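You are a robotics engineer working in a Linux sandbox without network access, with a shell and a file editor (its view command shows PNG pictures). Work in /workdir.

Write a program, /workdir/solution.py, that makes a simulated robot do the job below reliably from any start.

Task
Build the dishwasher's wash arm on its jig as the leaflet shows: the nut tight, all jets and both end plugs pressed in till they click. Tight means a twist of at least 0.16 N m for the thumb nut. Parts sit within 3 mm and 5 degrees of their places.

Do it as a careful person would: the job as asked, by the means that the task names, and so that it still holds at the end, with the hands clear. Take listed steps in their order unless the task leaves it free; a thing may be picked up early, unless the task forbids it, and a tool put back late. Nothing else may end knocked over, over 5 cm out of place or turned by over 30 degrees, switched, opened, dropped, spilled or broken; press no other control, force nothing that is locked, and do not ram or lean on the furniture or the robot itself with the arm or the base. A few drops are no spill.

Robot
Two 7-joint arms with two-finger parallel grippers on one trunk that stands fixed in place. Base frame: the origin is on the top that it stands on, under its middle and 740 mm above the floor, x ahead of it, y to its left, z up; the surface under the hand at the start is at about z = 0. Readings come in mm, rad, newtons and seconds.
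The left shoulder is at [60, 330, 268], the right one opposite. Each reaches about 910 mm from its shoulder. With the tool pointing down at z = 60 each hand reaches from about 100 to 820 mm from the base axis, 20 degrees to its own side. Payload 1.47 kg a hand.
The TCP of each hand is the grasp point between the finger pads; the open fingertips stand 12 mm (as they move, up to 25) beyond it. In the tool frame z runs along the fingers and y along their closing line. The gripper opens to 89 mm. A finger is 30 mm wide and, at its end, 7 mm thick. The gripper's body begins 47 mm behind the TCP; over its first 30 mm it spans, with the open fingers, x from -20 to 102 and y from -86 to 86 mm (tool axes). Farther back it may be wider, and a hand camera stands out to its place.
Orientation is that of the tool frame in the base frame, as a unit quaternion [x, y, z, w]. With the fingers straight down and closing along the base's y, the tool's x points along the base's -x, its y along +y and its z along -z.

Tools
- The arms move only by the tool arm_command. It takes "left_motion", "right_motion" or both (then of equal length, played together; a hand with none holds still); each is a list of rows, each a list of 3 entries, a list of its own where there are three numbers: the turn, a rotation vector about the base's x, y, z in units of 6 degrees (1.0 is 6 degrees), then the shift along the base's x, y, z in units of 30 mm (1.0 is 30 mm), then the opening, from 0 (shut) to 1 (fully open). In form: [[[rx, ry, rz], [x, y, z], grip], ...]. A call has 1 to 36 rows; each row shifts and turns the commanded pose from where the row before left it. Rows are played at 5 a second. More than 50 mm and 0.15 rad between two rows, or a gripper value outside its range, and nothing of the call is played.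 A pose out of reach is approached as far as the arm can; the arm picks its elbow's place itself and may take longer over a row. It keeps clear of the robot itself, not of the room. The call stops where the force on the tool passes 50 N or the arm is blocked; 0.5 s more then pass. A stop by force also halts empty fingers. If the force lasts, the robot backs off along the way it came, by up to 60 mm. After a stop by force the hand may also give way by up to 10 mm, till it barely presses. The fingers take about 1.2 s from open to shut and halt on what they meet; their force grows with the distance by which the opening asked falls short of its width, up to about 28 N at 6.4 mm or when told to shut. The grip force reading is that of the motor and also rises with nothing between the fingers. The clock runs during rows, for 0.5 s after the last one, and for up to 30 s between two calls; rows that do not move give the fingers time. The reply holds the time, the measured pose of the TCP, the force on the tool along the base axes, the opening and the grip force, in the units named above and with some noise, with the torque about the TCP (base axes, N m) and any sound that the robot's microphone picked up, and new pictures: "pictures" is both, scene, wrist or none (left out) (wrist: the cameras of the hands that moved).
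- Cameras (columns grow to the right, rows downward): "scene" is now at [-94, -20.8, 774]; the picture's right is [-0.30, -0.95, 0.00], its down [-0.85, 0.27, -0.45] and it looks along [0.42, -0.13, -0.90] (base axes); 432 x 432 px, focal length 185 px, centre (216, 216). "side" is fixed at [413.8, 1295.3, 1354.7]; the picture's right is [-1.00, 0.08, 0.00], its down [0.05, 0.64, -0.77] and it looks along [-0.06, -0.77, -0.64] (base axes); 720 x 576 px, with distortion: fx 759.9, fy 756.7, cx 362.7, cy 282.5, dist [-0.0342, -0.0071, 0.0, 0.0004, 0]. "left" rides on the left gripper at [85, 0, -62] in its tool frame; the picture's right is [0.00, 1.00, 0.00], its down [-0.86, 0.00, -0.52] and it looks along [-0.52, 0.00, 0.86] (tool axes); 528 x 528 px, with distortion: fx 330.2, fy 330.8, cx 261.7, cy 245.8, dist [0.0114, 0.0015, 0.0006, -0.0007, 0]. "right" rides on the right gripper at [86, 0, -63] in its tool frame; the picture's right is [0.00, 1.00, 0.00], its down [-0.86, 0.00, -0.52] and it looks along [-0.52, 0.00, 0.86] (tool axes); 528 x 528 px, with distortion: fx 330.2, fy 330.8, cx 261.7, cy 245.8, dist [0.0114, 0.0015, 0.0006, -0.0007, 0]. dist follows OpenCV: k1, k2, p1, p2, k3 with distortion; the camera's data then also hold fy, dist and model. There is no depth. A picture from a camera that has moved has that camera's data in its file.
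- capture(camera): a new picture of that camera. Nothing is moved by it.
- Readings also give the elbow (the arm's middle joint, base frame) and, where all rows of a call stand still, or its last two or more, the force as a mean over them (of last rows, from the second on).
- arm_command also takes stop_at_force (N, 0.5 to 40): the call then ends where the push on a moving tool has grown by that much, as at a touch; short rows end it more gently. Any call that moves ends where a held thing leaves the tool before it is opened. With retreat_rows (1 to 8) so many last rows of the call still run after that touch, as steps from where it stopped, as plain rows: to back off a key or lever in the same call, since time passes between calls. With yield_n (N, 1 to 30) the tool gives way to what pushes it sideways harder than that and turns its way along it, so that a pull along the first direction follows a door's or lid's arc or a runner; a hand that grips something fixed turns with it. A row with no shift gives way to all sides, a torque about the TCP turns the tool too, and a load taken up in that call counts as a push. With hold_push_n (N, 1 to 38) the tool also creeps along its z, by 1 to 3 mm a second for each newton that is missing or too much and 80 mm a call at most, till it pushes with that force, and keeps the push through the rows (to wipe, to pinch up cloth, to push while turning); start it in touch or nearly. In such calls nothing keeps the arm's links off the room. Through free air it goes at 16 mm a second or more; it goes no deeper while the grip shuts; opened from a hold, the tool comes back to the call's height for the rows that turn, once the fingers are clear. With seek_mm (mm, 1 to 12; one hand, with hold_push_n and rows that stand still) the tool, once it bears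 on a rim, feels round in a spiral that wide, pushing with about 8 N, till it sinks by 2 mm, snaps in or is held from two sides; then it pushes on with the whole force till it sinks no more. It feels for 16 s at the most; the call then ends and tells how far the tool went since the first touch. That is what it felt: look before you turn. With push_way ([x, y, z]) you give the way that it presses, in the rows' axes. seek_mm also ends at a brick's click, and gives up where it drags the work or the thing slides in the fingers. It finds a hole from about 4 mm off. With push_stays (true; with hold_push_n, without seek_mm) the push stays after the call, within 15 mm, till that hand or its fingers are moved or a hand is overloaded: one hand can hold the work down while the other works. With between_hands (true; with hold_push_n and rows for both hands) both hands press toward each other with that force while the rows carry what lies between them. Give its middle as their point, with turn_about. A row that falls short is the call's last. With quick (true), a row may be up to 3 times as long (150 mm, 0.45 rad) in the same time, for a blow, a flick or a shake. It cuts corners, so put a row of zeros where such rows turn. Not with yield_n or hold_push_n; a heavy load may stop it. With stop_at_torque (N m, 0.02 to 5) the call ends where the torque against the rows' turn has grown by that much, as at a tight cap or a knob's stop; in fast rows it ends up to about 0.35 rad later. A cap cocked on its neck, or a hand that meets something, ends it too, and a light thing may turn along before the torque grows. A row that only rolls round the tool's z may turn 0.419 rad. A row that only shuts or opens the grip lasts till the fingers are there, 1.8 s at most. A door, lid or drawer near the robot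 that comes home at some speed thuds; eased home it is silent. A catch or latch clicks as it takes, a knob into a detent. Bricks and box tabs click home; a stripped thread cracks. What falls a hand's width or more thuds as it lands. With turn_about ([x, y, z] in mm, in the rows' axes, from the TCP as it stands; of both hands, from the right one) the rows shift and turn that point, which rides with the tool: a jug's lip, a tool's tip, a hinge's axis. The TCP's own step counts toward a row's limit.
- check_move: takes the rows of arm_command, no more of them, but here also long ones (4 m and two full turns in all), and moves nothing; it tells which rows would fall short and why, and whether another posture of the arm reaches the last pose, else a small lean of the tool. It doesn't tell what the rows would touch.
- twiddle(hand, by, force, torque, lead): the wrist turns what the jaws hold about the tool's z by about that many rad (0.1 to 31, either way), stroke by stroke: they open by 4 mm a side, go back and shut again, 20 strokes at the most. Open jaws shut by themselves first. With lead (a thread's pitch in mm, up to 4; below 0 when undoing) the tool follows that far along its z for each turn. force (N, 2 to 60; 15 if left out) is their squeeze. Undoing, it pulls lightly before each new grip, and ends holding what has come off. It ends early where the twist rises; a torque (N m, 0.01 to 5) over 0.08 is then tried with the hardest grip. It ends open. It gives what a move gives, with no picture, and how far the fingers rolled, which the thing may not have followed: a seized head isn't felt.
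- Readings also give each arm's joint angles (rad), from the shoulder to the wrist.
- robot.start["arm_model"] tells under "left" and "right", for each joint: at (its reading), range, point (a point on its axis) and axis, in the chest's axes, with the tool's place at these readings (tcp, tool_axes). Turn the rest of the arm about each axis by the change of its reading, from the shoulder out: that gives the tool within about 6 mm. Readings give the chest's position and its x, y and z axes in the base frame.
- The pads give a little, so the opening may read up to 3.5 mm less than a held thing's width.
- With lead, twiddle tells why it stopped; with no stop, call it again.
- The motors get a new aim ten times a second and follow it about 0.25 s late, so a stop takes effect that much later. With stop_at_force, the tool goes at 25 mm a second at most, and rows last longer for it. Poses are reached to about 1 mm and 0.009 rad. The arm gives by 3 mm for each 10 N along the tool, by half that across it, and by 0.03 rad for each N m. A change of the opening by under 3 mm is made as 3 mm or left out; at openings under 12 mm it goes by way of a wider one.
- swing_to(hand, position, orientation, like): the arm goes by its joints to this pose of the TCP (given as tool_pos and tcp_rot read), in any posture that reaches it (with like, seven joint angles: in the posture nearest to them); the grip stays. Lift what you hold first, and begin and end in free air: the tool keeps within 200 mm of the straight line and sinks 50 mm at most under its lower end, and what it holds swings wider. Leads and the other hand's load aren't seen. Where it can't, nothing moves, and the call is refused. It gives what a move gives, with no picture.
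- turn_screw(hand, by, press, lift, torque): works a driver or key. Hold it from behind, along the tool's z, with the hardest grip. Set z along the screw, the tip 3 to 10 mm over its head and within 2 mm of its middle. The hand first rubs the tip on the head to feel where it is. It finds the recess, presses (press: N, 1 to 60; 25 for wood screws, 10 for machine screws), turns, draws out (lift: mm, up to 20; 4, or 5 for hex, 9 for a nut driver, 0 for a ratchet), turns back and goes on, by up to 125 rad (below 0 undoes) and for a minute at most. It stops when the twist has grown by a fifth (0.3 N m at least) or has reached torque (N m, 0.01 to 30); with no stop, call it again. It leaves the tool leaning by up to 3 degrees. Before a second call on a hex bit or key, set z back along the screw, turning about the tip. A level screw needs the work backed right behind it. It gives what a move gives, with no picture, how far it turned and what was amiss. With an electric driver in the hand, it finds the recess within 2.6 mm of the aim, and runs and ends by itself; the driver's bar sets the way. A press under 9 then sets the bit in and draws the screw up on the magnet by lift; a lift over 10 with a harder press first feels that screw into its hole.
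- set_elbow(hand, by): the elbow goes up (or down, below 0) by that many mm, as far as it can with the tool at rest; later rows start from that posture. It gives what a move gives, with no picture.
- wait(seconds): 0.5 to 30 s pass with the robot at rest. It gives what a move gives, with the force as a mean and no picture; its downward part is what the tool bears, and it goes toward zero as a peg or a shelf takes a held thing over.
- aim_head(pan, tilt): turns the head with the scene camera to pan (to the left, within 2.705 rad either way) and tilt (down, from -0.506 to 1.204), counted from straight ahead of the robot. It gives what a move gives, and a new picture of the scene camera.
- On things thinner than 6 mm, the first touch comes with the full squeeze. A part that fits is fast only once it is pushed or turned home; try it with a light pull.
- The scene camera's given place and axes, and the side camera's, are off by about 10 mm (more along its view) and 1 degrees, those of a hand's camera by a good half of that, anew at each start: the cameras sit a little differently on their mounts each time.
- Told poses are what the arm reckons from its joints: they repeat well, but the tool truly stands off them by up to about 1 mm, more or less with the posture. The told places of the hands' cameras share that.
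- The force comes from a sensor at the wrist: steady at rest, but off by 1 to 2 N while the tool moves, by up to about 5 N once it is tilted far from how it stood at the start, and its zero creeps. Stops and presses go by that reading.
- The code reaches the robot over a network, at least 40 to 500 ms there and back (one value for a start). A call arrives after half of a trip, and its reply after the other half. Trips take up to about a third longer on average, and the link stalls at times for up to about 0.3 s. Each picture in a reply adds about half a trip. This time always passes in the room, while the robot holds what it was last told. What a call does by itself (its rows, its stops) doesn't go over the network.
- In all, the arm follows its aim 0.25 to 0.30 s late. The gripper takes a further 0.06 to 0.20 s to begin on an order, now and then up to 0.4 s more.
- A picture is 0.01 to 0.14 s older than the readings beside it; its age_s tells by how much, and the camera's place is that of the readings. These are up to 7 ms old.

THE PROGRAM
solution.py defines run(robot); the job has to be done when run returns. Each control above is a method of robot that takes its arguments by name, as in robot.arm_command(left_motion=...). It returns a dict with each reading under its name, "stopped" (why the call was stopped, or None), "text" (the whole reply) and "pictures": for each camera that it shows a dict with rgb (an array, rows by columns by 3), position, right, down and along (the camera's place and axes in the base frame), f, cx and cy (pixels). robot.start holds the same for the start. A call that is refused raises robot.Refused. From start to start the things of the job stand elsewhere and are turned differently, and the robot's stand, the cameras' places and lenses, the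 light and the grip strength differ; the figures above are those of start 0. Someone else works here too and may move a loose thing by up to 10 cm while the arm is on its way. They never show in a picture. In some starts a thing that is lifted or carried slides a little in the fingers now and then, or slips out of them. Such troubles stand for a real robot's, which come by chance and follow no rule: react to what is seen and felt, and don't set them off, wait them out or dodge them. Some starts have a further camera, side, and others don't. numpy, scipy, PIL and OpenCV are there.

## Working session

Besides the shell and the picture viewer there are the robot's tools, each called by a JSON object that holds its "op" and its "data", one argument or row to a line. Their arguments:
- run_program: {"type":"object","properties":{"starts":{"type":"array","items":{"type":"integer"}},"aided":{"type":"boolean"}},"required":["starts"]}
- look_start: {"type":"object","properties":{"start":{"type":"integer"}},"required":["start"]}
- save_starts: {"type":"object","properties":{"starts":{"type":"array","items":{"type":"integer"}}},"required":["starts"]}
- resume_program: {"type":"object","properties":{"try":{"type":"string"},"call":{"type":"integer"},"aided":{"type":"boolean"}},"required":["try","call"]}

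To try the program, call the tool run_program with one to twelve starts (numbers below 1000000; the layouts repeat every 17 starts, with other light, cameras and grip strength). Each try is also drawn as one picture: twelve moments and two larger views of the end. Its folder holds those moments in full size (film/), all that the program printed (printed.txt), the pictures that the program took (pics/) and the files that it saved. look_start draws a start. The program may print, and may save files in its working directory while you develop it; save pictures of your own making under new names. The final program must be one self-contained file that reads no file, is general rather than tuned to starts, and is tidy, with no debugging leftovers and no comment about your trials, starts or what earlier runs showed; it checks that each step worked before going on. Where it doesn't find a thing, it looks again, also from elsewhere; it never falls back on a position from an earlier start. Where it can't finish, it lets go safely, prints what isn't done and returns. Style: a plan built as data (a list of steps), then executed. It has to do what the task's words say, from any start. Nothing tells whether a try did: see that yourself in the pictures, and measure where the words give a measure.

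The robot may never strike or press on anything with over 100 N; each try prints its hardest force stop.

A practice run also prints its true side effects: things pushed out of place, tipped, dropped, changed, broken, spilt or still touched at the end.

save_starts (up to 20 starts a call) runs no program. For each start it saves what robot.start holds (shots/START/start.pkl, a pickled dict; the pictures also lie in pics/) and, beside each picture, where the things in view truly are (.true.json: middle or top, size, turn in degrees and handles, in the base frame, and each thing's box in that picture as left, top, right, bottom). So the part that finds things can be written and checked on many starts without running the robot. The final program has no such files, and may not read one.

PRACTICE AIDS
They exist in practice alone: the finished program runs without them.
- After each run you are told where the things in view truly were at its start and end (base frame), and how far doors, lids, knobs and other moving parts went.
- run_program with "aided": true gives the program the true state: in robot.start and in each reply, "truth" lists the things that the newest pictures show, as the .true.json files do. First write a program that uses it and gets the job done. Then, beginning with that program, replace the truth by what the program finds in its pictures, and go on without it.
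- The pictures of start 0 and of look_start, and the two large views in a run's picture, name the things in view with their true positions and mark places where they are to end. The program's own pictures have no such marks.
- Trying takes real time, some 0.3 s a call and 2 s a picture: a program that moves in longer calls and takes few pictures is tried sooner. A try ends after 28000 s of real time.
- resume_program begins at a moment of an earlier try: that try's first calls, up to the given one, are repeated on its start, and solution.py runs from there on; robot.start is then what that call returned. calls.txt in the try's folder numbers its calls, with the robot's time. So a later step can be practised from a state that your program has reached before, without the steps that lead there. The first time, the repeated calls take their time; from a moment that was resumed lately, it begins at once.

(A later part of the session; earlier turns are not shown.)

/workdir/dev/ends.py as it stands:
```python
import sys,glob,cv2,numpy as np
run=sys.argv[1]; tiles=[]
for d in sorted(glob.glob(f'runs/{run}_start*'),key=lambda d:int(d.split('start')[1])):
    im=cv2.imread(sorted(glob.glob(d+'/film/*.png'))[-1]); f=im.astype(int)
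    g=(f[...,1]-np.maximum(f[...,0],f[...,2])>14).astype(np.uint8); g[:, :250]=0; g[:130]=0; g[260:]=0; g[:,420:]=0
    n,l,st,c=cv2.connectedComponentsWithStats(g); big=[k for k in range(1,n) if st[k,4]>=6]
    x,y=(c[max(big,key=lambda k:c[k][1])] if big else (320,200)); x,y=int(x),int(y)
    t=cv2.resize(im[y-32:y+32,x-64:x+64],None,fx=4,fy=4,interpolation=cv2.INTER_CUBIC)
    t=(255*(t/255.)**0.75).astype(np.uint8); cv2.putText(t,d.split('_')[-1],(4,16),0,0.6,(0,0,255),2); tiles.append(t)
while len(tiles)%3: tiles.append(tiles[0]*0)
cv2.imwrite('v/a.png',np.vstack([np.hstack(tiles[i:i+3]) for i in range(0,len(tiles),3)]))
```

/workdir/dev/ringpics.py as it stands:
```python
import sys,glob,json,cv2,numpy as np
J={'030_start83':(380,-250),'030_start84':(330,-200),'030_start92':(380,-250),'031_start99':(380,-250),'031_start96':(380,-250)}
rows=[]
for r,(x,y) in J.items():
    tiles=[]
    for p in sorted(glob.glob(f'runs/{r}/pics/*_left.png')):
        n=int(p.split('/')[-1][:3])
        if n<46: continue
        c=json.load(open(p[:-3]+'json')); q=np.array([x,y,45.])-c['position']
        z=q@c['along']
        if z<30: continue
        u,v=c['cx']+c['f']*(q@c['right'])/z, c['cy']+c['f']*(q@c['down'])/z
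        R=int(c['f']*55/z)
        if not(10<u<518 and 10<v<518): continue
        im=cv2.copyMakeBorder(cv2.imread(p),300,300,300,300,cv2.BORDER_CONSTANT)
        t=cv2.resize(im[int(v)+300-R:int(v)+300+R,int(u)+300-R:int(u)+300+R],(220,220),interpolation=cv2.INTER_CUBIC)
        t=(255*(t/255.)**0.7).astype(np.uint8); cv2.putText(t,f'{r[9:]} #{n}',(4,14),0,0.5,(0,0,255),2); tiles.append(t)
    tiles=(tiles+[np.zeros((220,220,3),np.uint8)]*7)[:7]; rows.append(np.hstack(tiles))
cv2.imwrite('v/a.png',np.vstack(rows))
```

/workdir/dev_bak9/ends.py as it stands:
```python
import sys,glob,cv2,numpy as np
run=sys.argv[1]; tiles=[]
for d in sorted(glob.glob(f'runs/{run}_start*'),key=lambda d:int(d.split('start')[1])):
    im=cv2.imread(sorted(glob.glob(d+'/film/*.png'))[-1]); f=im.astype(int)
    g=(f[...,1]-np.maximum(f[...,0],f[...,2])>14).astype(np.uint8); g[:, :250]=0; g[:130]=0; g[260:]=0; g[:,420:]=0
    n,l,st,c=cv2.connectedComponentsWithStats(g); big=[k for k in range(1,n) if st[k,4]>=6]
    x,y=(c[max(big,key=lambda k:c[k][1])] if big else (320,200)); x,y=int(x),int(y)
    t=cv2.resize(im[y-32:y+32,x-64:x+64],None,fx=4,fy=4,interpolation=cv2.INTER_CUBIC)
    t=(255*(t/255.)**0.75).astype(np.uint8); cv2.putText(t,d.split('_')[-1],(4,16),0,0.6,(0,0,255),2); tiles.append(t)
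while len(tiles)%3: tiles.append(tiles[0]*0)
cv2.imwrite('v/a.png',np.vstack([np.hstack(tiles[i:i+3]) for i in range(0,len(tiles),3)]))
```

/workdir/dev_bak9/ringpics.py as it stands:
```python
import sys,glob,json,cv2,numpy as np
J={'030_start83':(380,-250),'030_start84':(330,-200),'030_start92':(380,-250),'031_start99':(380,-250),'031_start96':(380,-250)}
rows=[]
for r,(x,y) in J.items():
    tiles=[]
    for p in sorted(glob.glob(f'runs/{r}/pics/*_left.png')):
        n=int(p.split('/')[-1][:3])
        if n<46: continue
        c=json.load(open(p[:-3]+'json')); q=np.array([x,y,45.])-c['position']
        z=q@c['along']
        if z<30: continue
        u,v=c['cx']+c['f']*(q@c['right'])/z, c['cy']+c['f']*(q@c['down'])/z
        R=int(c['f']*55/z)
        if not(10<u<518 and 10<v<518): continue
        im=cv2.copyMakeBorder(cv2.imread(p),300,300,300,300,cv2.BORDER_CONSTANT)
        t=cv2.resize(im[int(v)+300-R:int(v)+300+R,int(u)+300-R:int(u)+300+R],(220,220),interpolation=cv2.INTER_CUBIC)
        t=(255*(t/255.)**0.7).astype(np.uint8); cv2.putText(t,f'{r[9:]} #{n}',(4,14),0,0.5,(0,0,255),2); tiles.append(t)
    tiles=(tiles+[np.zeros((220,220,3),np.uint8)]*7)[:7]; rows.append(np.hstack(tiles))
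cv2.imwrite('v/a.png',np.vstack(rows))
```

{"op": "run_program", "data": {
  "starts": [96,100,101,102,103,104,105,106,107,108,109,110]
}}

```text
start 96: the program ran to its end; ended at 717 s after 416 calls; force stops 0; side effects: none; picture: runs/032_start96/film.png
truly, at the start (base frame, mm): wash arm middle [213.0, -233.0, 12.0], turned 101.0 degrees; bearing ring middle [294.0, 113.0, 5.0], turned -178.0 degrees; bearing ring middle [426.0, -50.0, 5.0], turned -24.0 degrees; blue jet middle [299.0, -518.0, 19.0], turned -90.0 degrees; blue jet middle [343.0, -562.0, 19.0], turned -90.0 degrees; blue jet middle [387.0, -518.0, 19.0], turned -90.0 degrees; blue jet middle [387.0, -562.0, 19.0], turned -90.0 degrees; blue jet middle [431.0, -518.0, 19.0], turned -90.0 degrees; blue jet middle [299.0, -562.0, 19.0], turned -90.0 degrees; orange jet middle [343.0, -518.0, 19.0], turned -90.0 degrees; orange jet middle [431.0, -562.0, 19.0], turned -90.0 degrees; end plug middle [315.0, -55.0, 10.0], turned -126.0 degrees; end plug middle [456.0, 116.0, 10.0], turned -89.0 degrees; thumb nut middle [465.0, -123.0, 9.0], turned 168.0 degrees
truly, at the end (base frame, mm): wash arm middle [380.0, -249.0, 51.0], turned 90.0 degrees; bearing ring middle [380.0, -250.0, 68.0], turned -168.0 degrees; blue jet middle [380.0, -326.0, 66.0], turned -90.0 degrees; blue jet middle [380.0, -291.0, 66.0], turned -30.0 degrees; blue jet middle [380.0, -361.0, 66.0], turned -90.0 degrees; orange jet middle [380.0, -401.0, 66.0], turned -90.0 degrees; end plug middle [380.0, -55.0, 51.0], turned 180.0 degrees; end plug middle [380.0, -444.0, 51.0], turned 0.0 degrees; thumb nut middle [380.0, -250.0, 82.0], turned -132.0 degrees; spill ring middle [395.0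, 409.0, 9.0], turned -90.0 degrees; pan support middle [395.0, 250.0, 31.0], turned -70.0 degrees; large burner cap middle [228.0, 430.0, 8.0], turned -90.0 degrees; small burner head middle [228.0, 340.0, 13.0], turned 75.0 degrees; wash arm leaflet middle [607.0, -223.0, 133.0], turned -90.0 degrees
The wash arm is built.

start 100: the program ran to its end; ended at 746 s after 419 calls; force stops 0; side effects: none; picture: runs/032_start100/film.png
truly, at the start (base frame, mm): wash arm middle [293.0, -286.0, 12.0], turned -91.0 degrees; bearing ring middle [278.0, 25.0, 5.0], turned 158.0 degrees; bearing ring middle [183.0, -164.0, 5.0], turned 33.0 degrees; blue jet middle [299.0, -518.0, 19.0], turned -90.0 degrees; blue jet middle [343.0, -562.0, 19.0], turned -90.0 degrees; blue jet middle [387.0, -518.0, 19.0], turned -90.0 degrees; blue jet middle [387.0, -562.0, 19.0], turned -90.0 degrees; blue jet middle [431.0, -518.0, 19.0], turned -90.0 degrees; blue jet middle [299.0, -562.0, 19.0], turned -90.0 degrees; orange jet middle [343.0, -518.0, 19.0], turned -90.0 degrees; orange jet middle [431.0, -562.0, 19.0], turned -90.0 degrees; end plug middle [381.0, -75.0, 10.0], turned -94.0 degrees; end plug middle [481.0, 66.0, 10.0], turned -64.0 degrees; thumb nut middle [284.0, 118.0, 9.0], turned -151.0 degrees; wash arm leaflet middle [604.0, -187.0, 133.0], turned -91.0 degrees
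truly, at the end (base frame, mm): wash arm middle [380.0, -249.0, 51.0], turned -90.0 degrees; bearing ring middle [380.0, -250.0, 68.0], turned 160.0 degrees; blue jet middle [380.0, -326.0, 66.0], turned -90.0 degrees; blue jet middle [380.0, -291.0, 66.0], turned -29.0 degrees; blue jet middle [380.0, -361.0, 66.0], turned -90.0 degrees; orange jet middle [381.0, -401.0, 66.0], turned -90.0 degrees; end plug middle [379.0, -55.0, 51.0], turned -180.0 degrees; end plug middle [381.0, -444.0, 51.0], turned 0.0 degrees; thumb nut middle [380.0, -250.0, 82.0], turned -144.0 degrees; spill ring middle [395.0, 409.0, 9.0], turned -90.0 degrees; pan support middle [395.0, 250.0, 31.0], turned -70.0 degrees; large burner cap middle [228.0, 430.0, 8.0], turned -90.0 degrees; small burner head middle [228.0, 340.0, 13.0], turned 75.0 degrees; wash arm leaflet middle [604.0, -187.0, 133.0], turned -91.0 degrees
The wash arm is built.

start 101: the program ran to its end; ended at 889 s after 503 calls; force stops 0; side effects: none; picture: runs/032_start101/film.png
truly, at the start (base frame, mm): wash arm middle [197.0, -238.0, 12.0], turned -86.0 degrees; bearing ring middle [186.0, 4.0, 5.0], turned 135.0 degrees; bearing ring middle [470.0, 119.0, 5.0], turned -171.0 degrees; blue jet middle [249.0, -468.0, 19.0], turned -90.0 degrees; blue jet middle [293.0, -512.0, 19.0], turned -90.0 degrees; blue jet middle [337.0, -468.0, 19.0], turned -90.0 degrees; blue jet middle [337.0, -512.0, 19.0], turned -90.0 degrees; blue jet middle [381.0, -468.0, 19.0], turned -90.0 degrees; blue jet middle [249.0, -512.0, 19.0], turned -90.0 degrees; orange jet middle [293.0, -468.0, 19.0], turned -90.0 degrees; orange jet middle [381.0, -512.0, 19.0], turned -90.0 degrees;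 end plug middle [423.0, 63.0, 10.0], turned -116.0 degrees; end plug middle [399.0, 126.0, 10.0], turned -40.0 degrees; thumb nut middle [238.0, 109.0, 9.0], turned 130.0 degrees; wash arm leaflet middle [533.0, -208.0, 133.0], turned -84.0 degrees
truly, at the end (base frame, mm): wash arm middle [330.0, -199.0, 51.0], turned -90.0 degrees; bearing ring middle [330.0, -200.0, 35.0], turned 133.0 degrees; bearing ring middle [330.0, -199.0, 68.0], turned -167.0 degrees; blue jet middle [330.0, -157.0, 66.0], turned -1.0 degrees; blue jet middle [329.0, -276.0, 66.0], turned -91.0 degrees; blue jet middle [330.0, -87.0, 66.0], turned 160.0 degrees; blue jet middle [330.0, -241.0, 66.0], turned -30.0 degrees; blue jet middle [330.0, -122.0, 66.0], turned -91.0 degrees; blue jet middle [329.0, -311.0, 66.0], turned -90.0 degrees; orange jet middle [331.0, -47.0, 66.0], turned -72.0 degrees; orange jet middle [329.0, -351.0, 66.0], turned -76.0 degrees; end plug middle [331.0, -5.0, 51.0], turned 180.0 degrees; end plug middle [329.0, -394.0, 51.0], turned 0.0 degrees; thumb nut middle [330.0, -200.0, 82.0], turned 136.0 degrees; pan support middle [345.0, 300.0, 31.0], turned -70.0 degrees; spill ring middle [345.0, 459.0, 9.0], turned -90.0 degrees
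wash arm: the wash arm slipped out
wash arm: the left hand found no free way
The wash arm is built.

start 102: the program ran to its end; ended at 722 s after 414 calls; force stops 0; side effects: none; picture: runs/032_start102/film.png
truly, at the start (base frame, mm): wash arm middle [241.0, -221.0, 12.0], turned -88.0 degrees; bearing ring middle [242.0, 63.0, 5.0], turned 36.0 degrees; bearing ring middle [147.0, 42.0, 5.0], turned -150.0 degrees; blue jet middle [249.0, -468.0, 19.0], turned -90.0 degrees; blue jet middle [293.0, -512.0, 19.0], turned -90.0 degrees; blue jet middle [337.0, -468.0, 19.0], turned -90.0 degrees; blue jet middle [337.0, -512.0, 19.0], turned -90.0 degrees; blue jet middle [381.0, -468.0, 19.0], turned -90.0 degrees; blue jet middle [249.0, -512.0, 19.0], turned -90.0 degrees; orange jet middle [293.0, -468.0, 19.0], turned -90.0 degrees; orange jet middle [381.0, -512.0, 19.0], turned -90.0 degrees; end plug middle [447.0, 33.0, 10.0], turned -94.0 degrees; end plug middle [495.0, 150.0, 10.0], turned -85.0 degrees; thumb nut middle [434.0, -157.0, 9.0], turned -172.0 degrees; wash arm leaflet middle [582.0, -138.0, 133.0], turned -90.0 degrees
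truly, at the end (base frame, mm): wash arm middle [330.0, -199.0, 51.0], turned -90.0 degrees; bearing ring middle [330.0, -200.0, 68.0], turned 151.0 degrees; blue jet middle [331.0, -276.0, 66.0], turned -90.0 degrees; blue jet middle [331.0, -311.0, 66.0], turned -90.0 degrees; orange jet middle [331.0, -351.0, 66.0], turned -89.0 degrees; end plug middle [330.0, -5.0, 51.0], turned -180.0 degrees; end plug middle [331.0, -394.0, 51.0], turned 0.0 degrees; thumb nut middle [330.0, -200.0, 82.0], turned -168.0 degrees; pan support middle [345.0, 300.0, 31.0], turned -70.0 degrees; spill ring middle [345.0, 459.0, 9.0], turned -90.0 degrees; small burner head middle [178.0, 390.0, 13.0], turned 75.0 degrees; large burner cap middle [178.0, 480.0, 8.0], turned -90.0 degrees
The wash arm is built.

start 103: the program ran to its end; ended at 685 s after 404 calls; force stops 0; side effects: none; picture: runs/032_start103/film.png
truly, at the start (base frame, mm): wash arm middle [214.0, -205.0, 12.0], turned -74.0 degrees; bearing ring middle [288.0, 26.0, 5.0], turned -147.0 degrees; bearing ring middle [105.0, 27.0, 5.0], turned -138.0 degrees; blue jet middle [299.0, -468.0, 19.0], turned -90.0 degrees; blue jet middle [343.0, -512.0, 19.0], turned -90.0 degrees; blue jet middle [387.0, -468.0, 19.0], turned -90.0 degrees; blue jet middle [387.0, -512.0, 19.0], turned -90.0 degrees; blue jet middle [431.0, -468.0, 19.0], turned -90.0 degrees; blue jet middle [299.0, -512.0, 19.0], turned -90.0 degrees; orange jet middle [343.0, -468.0, 19.0], turned -90.0 degrees; orange jet middle [431.0, -512.0, 19.0], turned -90.0 degrees; end plug middle [439.0, 21.0, 10.0], turned -114.0 degrees; end plug middle [470.0, 100.0, 10.0], turned -95.0 degrees; thumb nut middle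 [463.0, -62.0, 9.0], turned 79.0 degrees; wash arm leaflet middle [614.0, -91.0, 133.0], turned -87.0 degrees
truly, at the end (base frame, mm): wash arm middle [380.0, -199.0, 51.0], turned -90.0 degrees; bearing ring middle [380.0, -200.0, 35.0], turned -147.0 degrees; bearing ring middle [380.0, -199.0, 68.0], turned 132.0 degrees; blue jet middle [380.0, -157.0, 66.0], turned 179.0 degrees; blue jet middle [380.0, -276.0, 66.0], turned -90.0 degrees; blue jet middle [380.0, -87.0, 66.0], turned 180.0 degrees; blue jet middle [380.0, -241.0, 66.0], turned -53.0 degrees; blue jet middle [380.0, -122.0, 66.0], turned -90.0 degrees; blue jet middle [380.0, -311.0, 66.0], turned -89.0 degrees; orange jet middle [380.0, -47.0, 66.0], turned -90.0 degrees; orange jet middle [380.0, -351.0, 66.0], turned -90.0 degrees; end plug middle [380.0, -5.0, 51.0], turned 180.0 degrees; end plug middle [380.0, -394.0, 51.0], turned 0.0 degrees; thumb nut middle [380.0, -200.0, 82.0], turned 141.0 degrees; pan support middle [395.0, 300.0, 31.0], turned -70.0 degrees; spill ring middle [395.0, 459.0, 9.0], turned -90.0 degrees
The wash arm is built.

start 104: the program ran to its end; ended at 771 s after 489 calls; force stops 0; side effects: none; picture: runs/032_start104/film.png
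truly, at the start (base frame, mm): wash arm middle [206.0, -242.0, 12.0], turned 85.0 degrees; bearing ring middle [394.0, 52.0, 5.0], turned 98.0 degrees; bearing ring middle [214.0, 38.0, 5.0], turned -173.0 degrees; blue jet middle [299.0, -518.0, 19.0], turned -90.0 degrees; blue jet middle [343.0, -562.0, 19.0], turned -90.0 degrees; blue jet middle [387.0, -518.0, 19.0], turned -90.0 degrees; blue jet middle [387.0, -562.0, 19.0], turned -90.0 degrees; blue jet middle [431.0, -518.0, 19.0], turned -90.0 degrees; blue jet middle [299.0, -562.0, 19.0], turned -90.0 degrees; orange jet middle [343.0, -518.0, 19.0], turned -90.0 degrees; orange jet middle [431.0, -562.0, 19.0], turned -90.0 degrees; end plug middle [535.0, -31.0, 10.0], turned -146.0 degrees; end plug middle [445.0, 15.0, 10.0], turned -99.0 degrees; thumb nut middle [292.0, -71.0, 9.0], turned -148.0 degrees; wash arm leaflet middle [586.0, -311.0, 133.0], turned -92.0 degrees
truly, at the end (base frame, mm): wash arm middle [380.0, -249.0, 51.0], turned 90.0 degrees; bearing ring middle [380.0, -250.0, 35.0], turned 96.0 degrees; bearing ring middle [380.0, -249.0, 68.0], turned -165.0 degrees; blue jet middle [380.0, -207.0, 66.0], turned -1.0 degrees; blue jet middle [380.0, -326.0, 66.0], turned -90.0 degrees; blue jet middle [380.0, -291.0, 66.0], turned -30.0 degrees; blue jet middle [380.0, -172.0, 66.0], turned -90.0 degrees; blue jet middle [381.0, -361.0, 66.0], turned -91.0 degrees; orange jet middle [379.0, -97.0, 66.0], turned -90.0 degrees; orange jet middle [381.0, -401.0, 66.0], turned -90.0 degrees; end plug middle [379.0, -55.0, 51.0], turned -180.0 degrees; end plug middle [381.0, -445.0, 51.0], turned 0.0 degrees; thumb nut middle [380.0, -250.0, 82.0], turned -170.0 degrees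; spill ring middle [395.0, 409.0, 9.0], turned -90.0 degrees; wash arm leaflet middle [586.0, -311.0, 133.0], turned -92.0 degrees; pan support middle [395.0, 250.0, 31.0], turned -70.0 degrees
The wash arm is built.

start 105: the program ran to its end; ended at 736 s after 435 calls; force stops 0; side effects: none; picture: runs/032_start105/film.png
truly, at the start (base frame, mm): wash arm middle [185.0, -208.0, 12.0], turned -92.0 degrees; bearing ring middle [384.0, -34.0, 5.0], turned -64.0 degrees; bearing ring middle [195.0, 75.0, 5.0], turned -50.0 degrees; blue jet middle [249.0, -468.0, 19.0], turned -90.0 degrees; blue jet middle [293.0, -512.0, 19.0], turned -90.0 degrees; blue jet middle [337.0, -468.0, 19.0], turned -90.0 degrees; blue jet middle [337.0, -512.0, 19.0], turned -90.0 degrees; blue jet middle [381.0, -468.0, 19.0], turned -90.0 degrees; blue jet middle [249.0, -512.0, 19.0], turned -90.0 degrees; orange jet middle [293.0, -468.0, 19.0], turned -90.0 degrees; orange jet middle [381.0, -512.0, 19.0], turned -90.0 degrees; end plug middle [273.0, -52.0, 10.0], turned -88.0 degrees; end plug middle [346.0, 171.0, 10.0], turned -48.0 degrees; thumb nut middle [481.0, 129.0, 9.0], turned -20.0 degrees; wash arm leaflet middle [545.0, -186.0, 133.0], turned -87.0 degrees
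truly, at the end (base frame, mm): wash arm middle [330.0, -199.0, 51.0], turned -90.0 degrees; bearing ring middle [330.0, -200.0, 35.0], turned -20.0 degrees; bearing ring middle [330.0, -200.0, 68.0], turned -51.0 degrees; blue jet middle [330.0, -157.0, 66.0], turned 0.0 degrees; blue jet middle [330.0, -276.0, 66.0], turned -107.0 degrees; blue jet middle [330.0, -87.0, 66.0], turned -163.0 degrees; blue jet middle [330.0, -241.0, 66.0], turned -30.0 degrees; blue jet middle [330.0, -122.0, 66.0], turned -91.0 degrees; blue jet middle [330.0, -311.0, 66.0], turned -90.0 degrees; orange jet middle [330.0, -47.0, 66.0], turned -90.0 degrees; orange jet middle [329.0, -351.0, 66.0], turned -90.0 degrees; end plug middle [330.0, -5.0, 51.0], turned 180.0 degrees; end plug middle [330.0, -395.0, 51.0], turned 0.0 degrees; thumb nut middle [330.0, -200.0, 82.0], turned 2.0 degrees; pan support middle [345.0, 300.0, 31.0], turned -70.0 degrees; spill ring middle [345.0, 459.0, 9.0], turned -90.0 degrees
The wash arm is built.

start 106: the program ran to its end; ended at 786 s after 477 calls; force stops 0; side effects: none; picture: runs/032_start106/film.png
truly, at the start (base frame, mm): wash arm middle [227.0, -214.0, 12.0], turned -93.0 degrees; bearing ring middle [132.0, -15.0, 5.0], turned 121.0 degrees; bearing ring middle [325.0, 42.0, 5.0], turned 10.0 degrees; blue jet middle [249.0, -468.0, 19.0], turned -90.0 degrees; blue jet middle [293.0, -512.0, 19.0], turned -90.0 degrees; blue jet middle [337.0, -468.0, 19.0], turned -90.0 degrees; blue jet middle [337.0, -512.0, 19.0], turned -90.0 degrees; blue jet middle [381.0, -468.0, 19.0], turned -90.0 degrees; blue jet middle [249.0, -512.0, 19.0], turned -90.0 degrees; orange jet middle [293.0, -468.0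, 19.0], turned -90.0 degrees; orange jet middle [381.0, -512.0, 19.0], turned -90.0 degrees; end plug middle [473.0, 90.0, 10.0], turned -85.0 degrees; end plug middle [402.0, 176.0, 10.0], turned -103.0 degrees; thumb nut middle [425.0, -139.0, 9.0], turned -126.0 degrees; wash arm leaflet middle [571.0, -198.0, 133.0], turned -92.0 degrees
truly, at the end (base frame, mm): wash arm middle [330.0, -199.0, 51.0], turned -90.0 degrees; bearing ring middle [330.0, -199.0, 68.0], turned 158.0 degrees; bearing ring middle [330.0, -200.0, 35.0], turned 45.0 degrees; blue jet middle [330.0, -157.0, 66.0], turned 1.0 degrees; blue jet middle [330.0, -276.0, 66.0], turned -68.0 degrees; blue jet middle [330.0, -87.0, 66.0], turned -180.0 degrees; blue jet middle [330.0, -241.0, 66.0], turned -29.0 degrees; blue jet middle [330.0, -122.0, 66.0], turned -89.0 degrees; blue jet middle [330.0, -311.0, 66.0], turned -90.0 degrees; orange jet middle [329.0, -47.0, 66.0], turned -90.0 degrees; orange jet middle [331.0, -351.0, 66.0], turned -90.0 degrees; end plug middle [329.0, -5.0, 51.0], turned -180.0 degrees; end plug middle [331.0, -394.0, 51.0], turned 0.0 degrees; thumb nut middle [330.0, -200.0, 82.0], turned -42.0 degrees; pan support middle [345.0, 300.0, 31.0], turned -70.0 degrees; spill ring middle [345.0, 459.0, 9.0], turned -90.0 degrees
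lower ring: the fingers missed the bearing ring
upper ring: the bearing ring slipped out
The wash arm is built.

start 107: the program ran to its end; ended at 773 s after 420 calls; force stops 0; side effects: none; picture: runs/032_start107/film.png
truly, at the start (base frame, mm): wash arm middle [251.0, -231.0, 12.0], turned -79.0 degrees; bearing ring middle [336.0, 19.0, 5.0], turned -25.0 degrees; bearing ring middle [191.0, 56.0, 5.0], turned -73.0 degrees; blue jet middle [299.0, -468.0, 19.0], turned -90.0 degrees; blue jet middle [343.0, -512.0, 19.0], turned -90.0 degrees; blue jet middle [387.0, -468.0, 19.0], turned -90.0 degrees; blue jet middle [387.0, -512.0, 19.0], turned -90.0 degrees; blue jet middle [431.0, -468.0, 19.0], turned -90.0 degrees; blue jet middle [299.0, -512.0, 19.0], turned -90.0 degrees; orange jet middle [343.0, -468.0, 19.0], turned -90.0 degrees; orange jet middle [431.0, -512.0, 19.0], turned -90.0 degrees; end plug middle [452.0, 64.0, 10.0], turned -134.0 degrees; end plug middle [456.0, 130.0, 10.0], turned -55.0 degrees; thumb nut middle [323.0, 85.0, 9.0], turned 98.0 degrees; wash arm leaflet middle [590.0, -267.0, 133.0], turned -80.0 degrees; pan support middle [395.0, 300.0, 31.0], turned -70.0 degrees
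truly, at the end (base frame, mm): wash arm middle [380.0, -199.0, 51.0], turned -90.0 degrees; bearing ring middle [380.0, -200.0, 68.0], turned -96.0 degrees; blue jet middle [380.0, -157.0, 66.0], turned 16.0 degrees; blue jet middle [379.0, -276.0, 66.0], turned -91.0 degrees; blue jet middle [380.0, -87.0, 66.0], turned 179.0 degrees; blue jet middle [380.0, -241.0, 66.0], turned -46.0 degrees; blue jet middle [380.0, -122.0, 66.0], turned -90.0 degrees; blue jet middle [379.0, -311.0, 66.0], turned -90.0 degrees; orange jet middle [380.0, -47.0, 66.0], turned -90.0 degrees; orange jet middle [379.0, -351.0, 66.0], turned -91.0 degrees; end plug middle [380.0, -5.0, 51.0], turned 179.0 degrees; end plug middle [379.0, -394.0, 51.0], turned 0.0 degrees; thumb nut middle [380.0, -200.0, 82.0], turned 101.0 degrees; pan support middle [395.0, 300.0, 31.0], turned -70.0 degrees; spill ring middle [395.0, 459.0, 9.0], turned -90.0 degrees; wash arm leaflet middle [590.0, -267.0, 133.0], turned -80.0 degrees
upper ring: the bearing ring slipped out
The wash arm is built.

start 108: the program ran to its end; ended at 977 s after 585 calls; force stops 0; side effects: none; picture: runs/032_start108/film.png
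truly, at the start (base frame, mm): wash arm middle [284.0, -246.0, 12.0], turned -94.0 degrees; bearing ring middle [236.0, 88.0, 5.0], turned 103.0 degrees; bearing ring middle [181.0, -190.0, 5.0], turned -8.0 degrees; blue jet middle [299.0, -518.0, 19.0], turned -90.0 degrees; blue jet middle [343.0, -562.0, 19.0], turned -90.0 degrees; blue jet middle [387.0, -518.0, 19.0], turned -90.0 degrees; blue jet middle [387.0, -562.0, 19.0], turned -90.0 degrees; blue jet middle [431.0, -518.0, 19.0], turned -90.0 degrees; blue jet middle [299.0, -562.0, 19.0], turned -90.0 degrees; orange jet middle [343.0, -518.0, 19.0], turned -90.0 degrees; orange jet middle [431.0, -562.0, 19.0], turned -90.0 degrees; end plug middle [391.0, -53.0, 10.0], turned -105.0 degrees; end plug middle [473.0, -39.0, 10.0], turned -79.0 degrees; thumb nut middle [464.0, -180.0, 9.0], turned 62.0 degrees; wash arm leaflet middle [616.0, -276.0, 133.0], turned -87.0 degrees; pan support middle [395.0, 250.0, 31.0], turned -70.0 degrees
truly, at the end (base frame, mm): wash arm middle [380.0, -249.0, 51.0], turned -90.0 degrees; bearing ring middle [380.0, -250.0, 68.0], turned 102.0 degrees; bearing ring middle [380.0, -250.0, 35.0], turned 19.0 degrees; blue jet middle [380.0, -207.0, 66.0], turned 0.0 degrees; blue jet middle [379.0, -326.0, 66.0], turned -90.0 degrees; blue jet middle [381.0, -137.0, 66.0], turned -107.0 degrees; blue jet middle [380.0, -291.0, 66.0], turned -53.0 degrees; blue jet middle [380.0, -172.0, 66.0], turned -90.0 degrees; blue jet middle [379.0, -361.0, 66.0], turned -90.0 degrees; orange jet middle [381.0, -97.0, 66.0], turned -105.0 degrees; orange jet middle [379.0, -401.0, 66.0], turned -91.0 degrees; end plug middle [379.0, -444.0, 51.0], turned 0.0 degrees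; end plug middle [381.0, -55.0, 51.0], turned 179.0 degrees; thumb nut middle [380.0, -250.0, 82.0], turned 71.0 degrees; spill ring middle [395.0, 409.0, 9.0], turned -90.0 degrees; pan support middle [395.0, 250.0, 31.0], turned -70.0 degrees
lower ring: the fingers missed the bearing ring
blue jet at 112 mm: the blue jet slipped out
blue jet at 112 mm: the blue jet slipped out
blue jet at 112 mm: the blue jet slipped out
The wash arm is built.

start 109: the program ran to its end; ended at 788 s after 422 calls; force stops 0; side effects: none; picture: runs/032_start109/film.png
truly, at the start (base frame, mm): wash arm middle [237.0, -280.0, 12.0], turned -75.0 degrees; bearing ring middle [225.0, 87.0, 5.0], turned 124.0 degrees; bearing ring middle [355.0, 31.0, 5.0], turned -166.0 degrees; blue jet middle [299.0, -518.0, 19.0], turned -90.0 degrees; blue jet middle [343.0, -562.0, 19.0], turned -90.0 degrees; blue jet middle [387.0, -518.0, 19.0], turned -90.0 degrees; blue jet middle [387.0, -562.0, 19.0], turned -90.0 degrees; blue jet middle [431.0, -518.0, 19.0], turned -90.0 degrees; blue jet middle [299.0, -562.0, 19.0], turned -90.0 degrees; orange jet middle [343.0, -518.0, 19.0], turned -90.0 degrees; orange jet middle [431.0, -562.0, 19.0], turned -90.0 degrees; end plug middle [396.0, -62.0, 10.0], turned -151.0 degrees; end plug middle [435.0, -1.0, 10.0], turned -91.0 degrees; thumb nut middle [266.0, 8.0, 9.0], turned 150.0 degrees; wash arm leaflet middle [585.0, -182.0, 133.0], turned -92.0 degrees
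truly, at the end (base frame, mm): wash arm middle [380.0, -249.0, 51.0], turned -90.0 degrees; bearing ring middle [380.0, -250.0, 68.0], turned 125.0 degrees; blue jet middle [379.0, -326.0, 66.0], turned -90.0 degrees; blue jet middle [380.0, -291.0, 66.0], turned -30.0 degrees; blue jet middle [379.0, -361.0, 66.0], turned -73.0 degrees; orange jet middle [379.0, -401.0, 66.0], turned -90.0 degrees; end plug middle [379.0, -444.0, 51.0], turned 0.0 degrees; end plug middle [381.0, -55.0, 51.0], turned 179.0 degrees; thumb nut middle [380.0, -250.0, 82.0], turned 18.0 degrees; spill ring middle [395.0, 409.0, 9.0], turned -90.0 degrees; pan support middle [395.0, 250.0, 31.0], turned -70.0 degrees; large burner cap middle [228.0, 430.0, 8.0], turned -90.0 degrees; small burner head middle [228.0, 340.0, 13.0], turned 75.0 degrees; wash arm leaflet middle [585.0, -182.0, 133.0], turned -92.0 degrees
The wash arm is built.

start 110: the program ran to its end; ended at 1120 s after 679 calls; force stops 0; side effects: none; picture: runs/032_start110/film.png
truly, at the start (base frame, mm): wash arm middle [232.0, -283.0, 12.0], turned -103.0 degrees; bearing ring middle [336.0, 124.0, 5.0], turned 146.0 degrees; bearing ring middle [106.0, -50.0, 5.0], turned 63.0 degrees; blue jet middle [299.0, -518.0, 19.0], turned -90.0 degrees; blue jet middle [343.0, -562.0, 19.0], turned -90.0 degrees; blue jet middle [387.0, -518.0, 19.0], turned -90.0 degrees; blue jet middle [387.0, -562.0, 19.0], turned -90.0 degrees; blue jet middle [431.0, -518.0, 19.0], turned -90.0 degrees; blue jet middle [299.0, -562.0, 19.0], turned -90.0 degrees; orange jet middle [343.0, -518.0, 19.0], turned -90.0 degrees; orange jet middle [431.0, -562.0, 19.0], turned -90.0 degrees; end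 plug middle [443.0, 28.0, 10.0], turned -96.0 degrees; end plug middle [552.0, 94.0, 10.0], turned -79.0 degrees; thumb nut middle [453.0, -120.0, 9.0], turned 103.0 degrees; wash arm leaflet middle [608.0, -297.0, 133.0], turned -87.0 degrees; pan support middle [395.0, 250.0, 31.0], turned -70.0 degrees
truly, at the end (base frame, mm): wash arm middle [380.0, -249.0, 51.0], turned -90.0 degrees; bearing ring middle [380.0, -250.0, 68.0], turned 165.0 degrees; bearing ring middle [380.0, -250.0, 35.0], turned 49.0 degrees; blue jet middle [380.0, -207.0, 66.0], turned 0.0 degrees; blue jet middle [380.0, -326.0, 66.0], turned -90.0 degrees; blue jet middle [380.0, -137.0, 66.0], turned 180.0 degrees; blue jet middle [380.0, -291.0, 66.0], turned -149.0 degrees; blue jet middle [380.0, -172.0, 66.0], turned -91.0 degrees; blue jet middle [380.0, -361.0, 66.0], turned -90.0 degrees; orange jet middle [380.0, -97.0, 66.0], turned -90.0 degrees; orange jet middle [380.0, -401.0, 66.0], turned -90.0 degrees; end plug middle [380.0, -55.0, 51.0], turned 180.0 degrees; end plug middle [380.0, -444.0, 51.0], turned 0.0 degrees; thumb nut middle [380.0, -250.0, 82.0], turned -175.0 degrees; spill ring middle [395.0, 409.0, 9.0], turned -90.0 degrees; wash arm leaflet middle [608.0, -297.0, 133.0], turned -87.0 degrees
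upper ring: the bearing ring slipped out
blue jet at -42 mm: the blue jet slipped out
blue jet at -42 mm: the blue jet slipped out
The wash arm is built.
```

```bash
cd /workdir; python3 dev/ends.py 032; cp v/a.png v/b.png; sed -i "s/^J=.*/J={'032_start96':(380,-250),'032_start100':(380,-250),'032_start102':(330,-200),'032_start107':(380,-200),'032_start109':(380,-250)}/" dev/ringpics.py; python3 dev/ringpics.py
```

```text
(no output)
```

View /workdir/v/b.png

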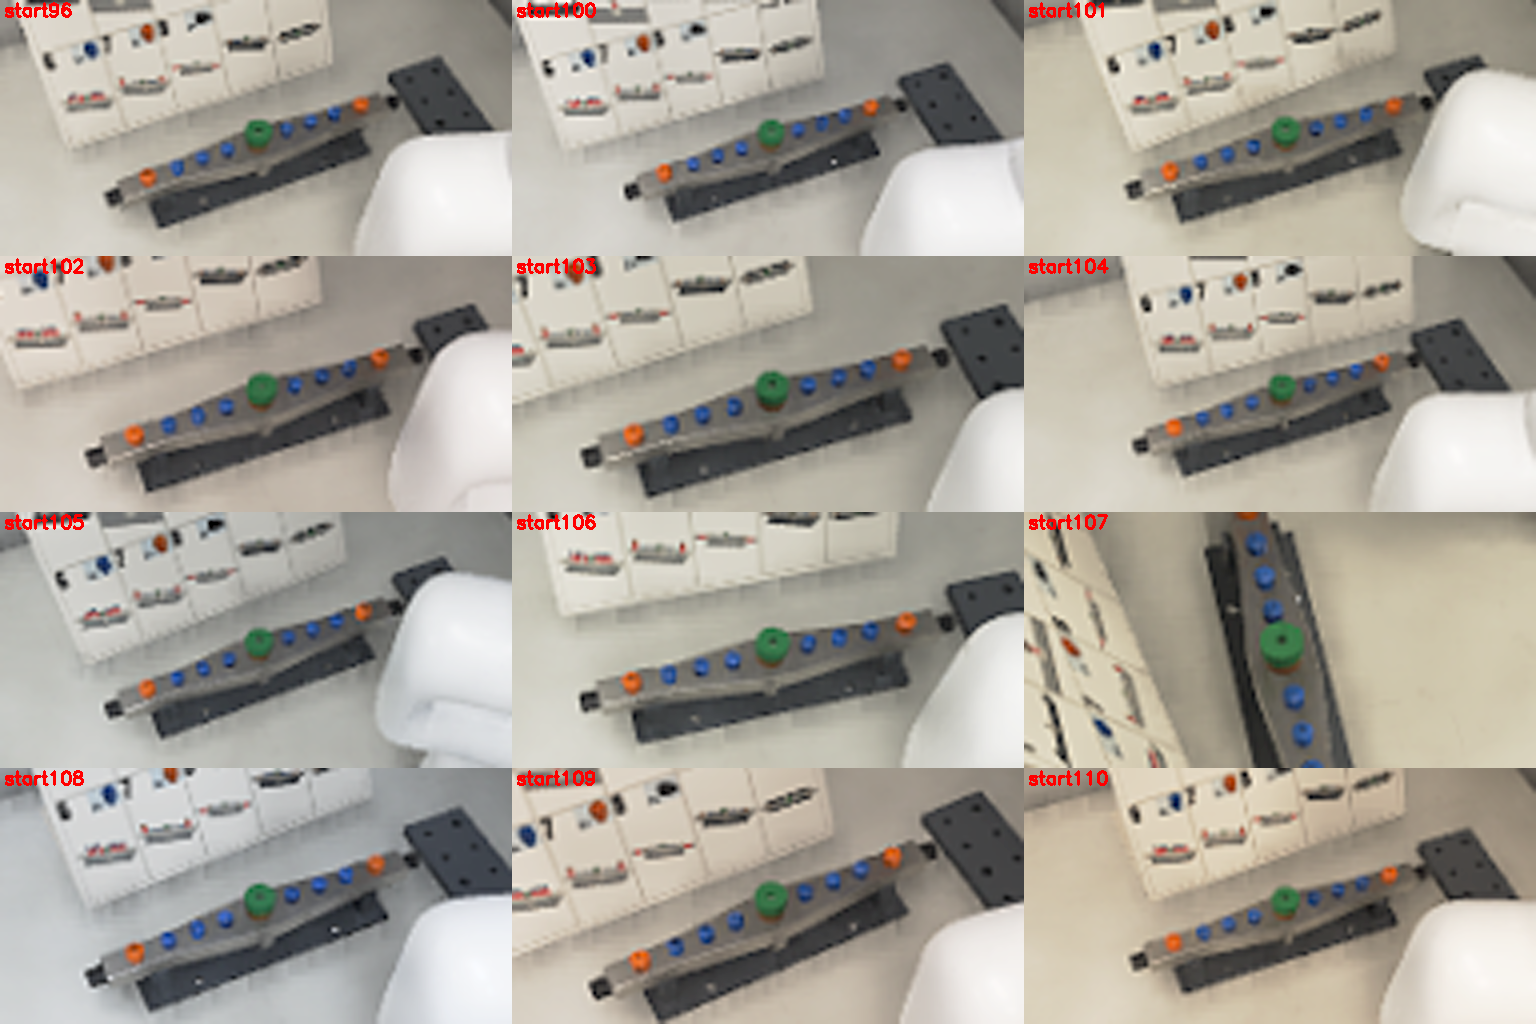

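View /workdir/v/a.png

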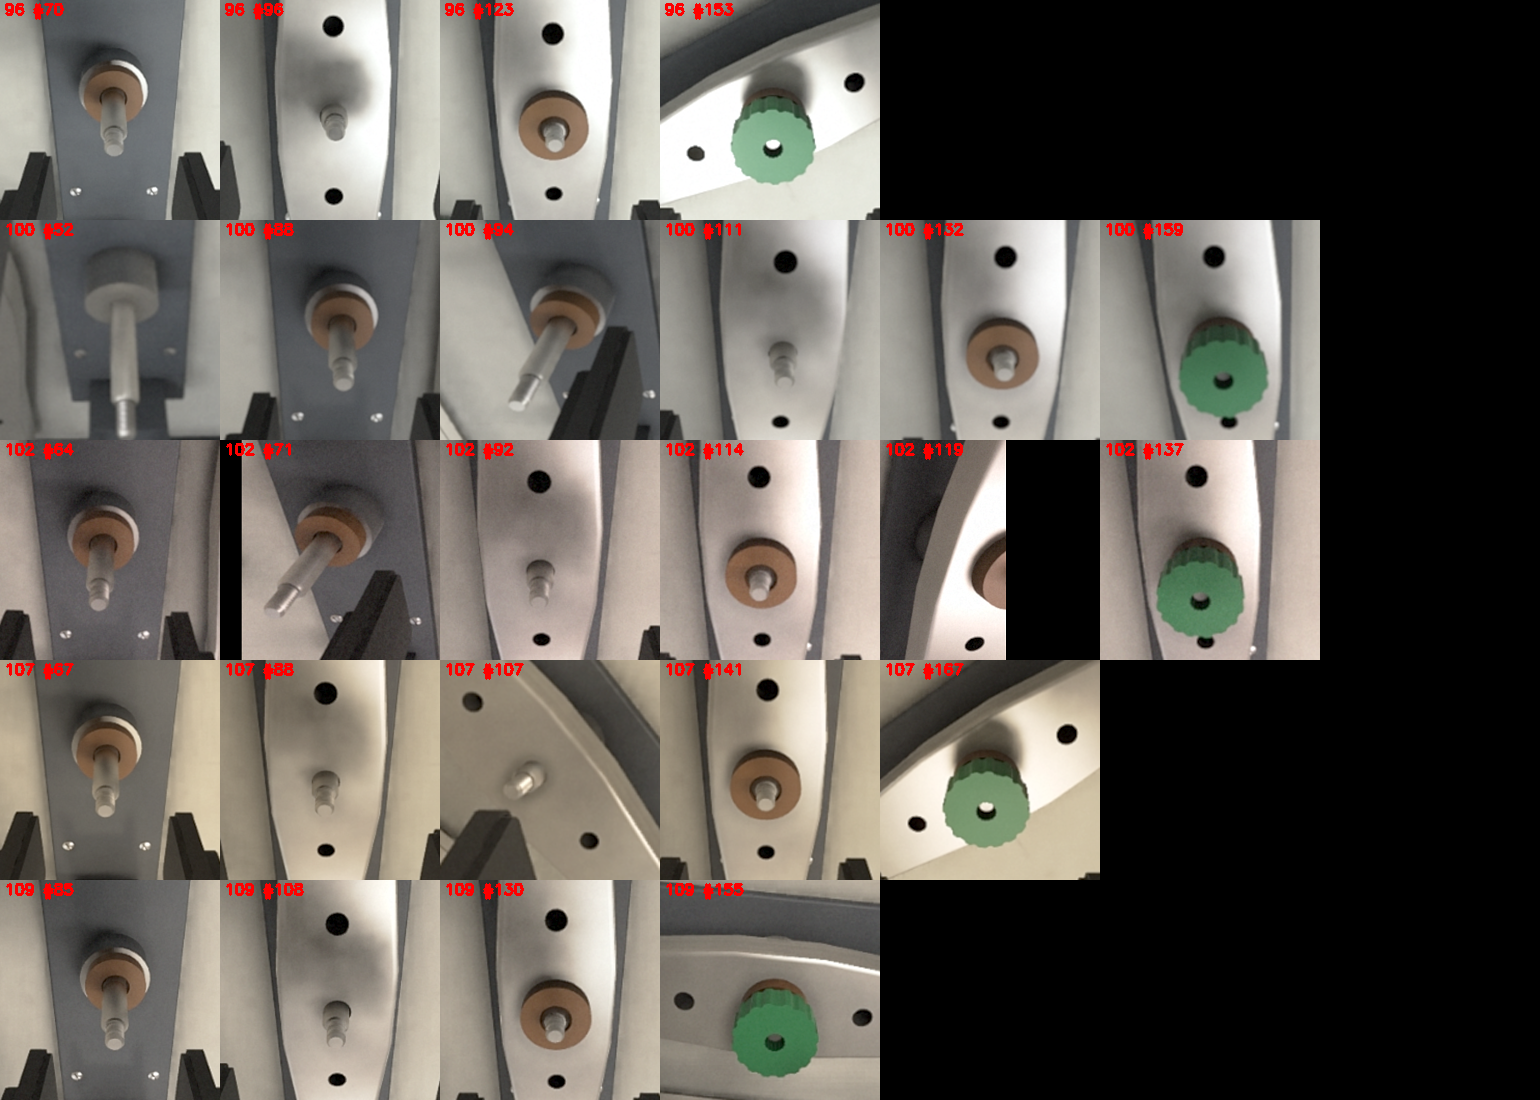

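```bash
cd /workdir; md5sum solution.py final_v2.py
```

```text
6a740bce0b0937cdaffddfc9e2487e26  solution.py
6a740bce0b0937cdaffddfc9e2487e26  final_v2.py
```

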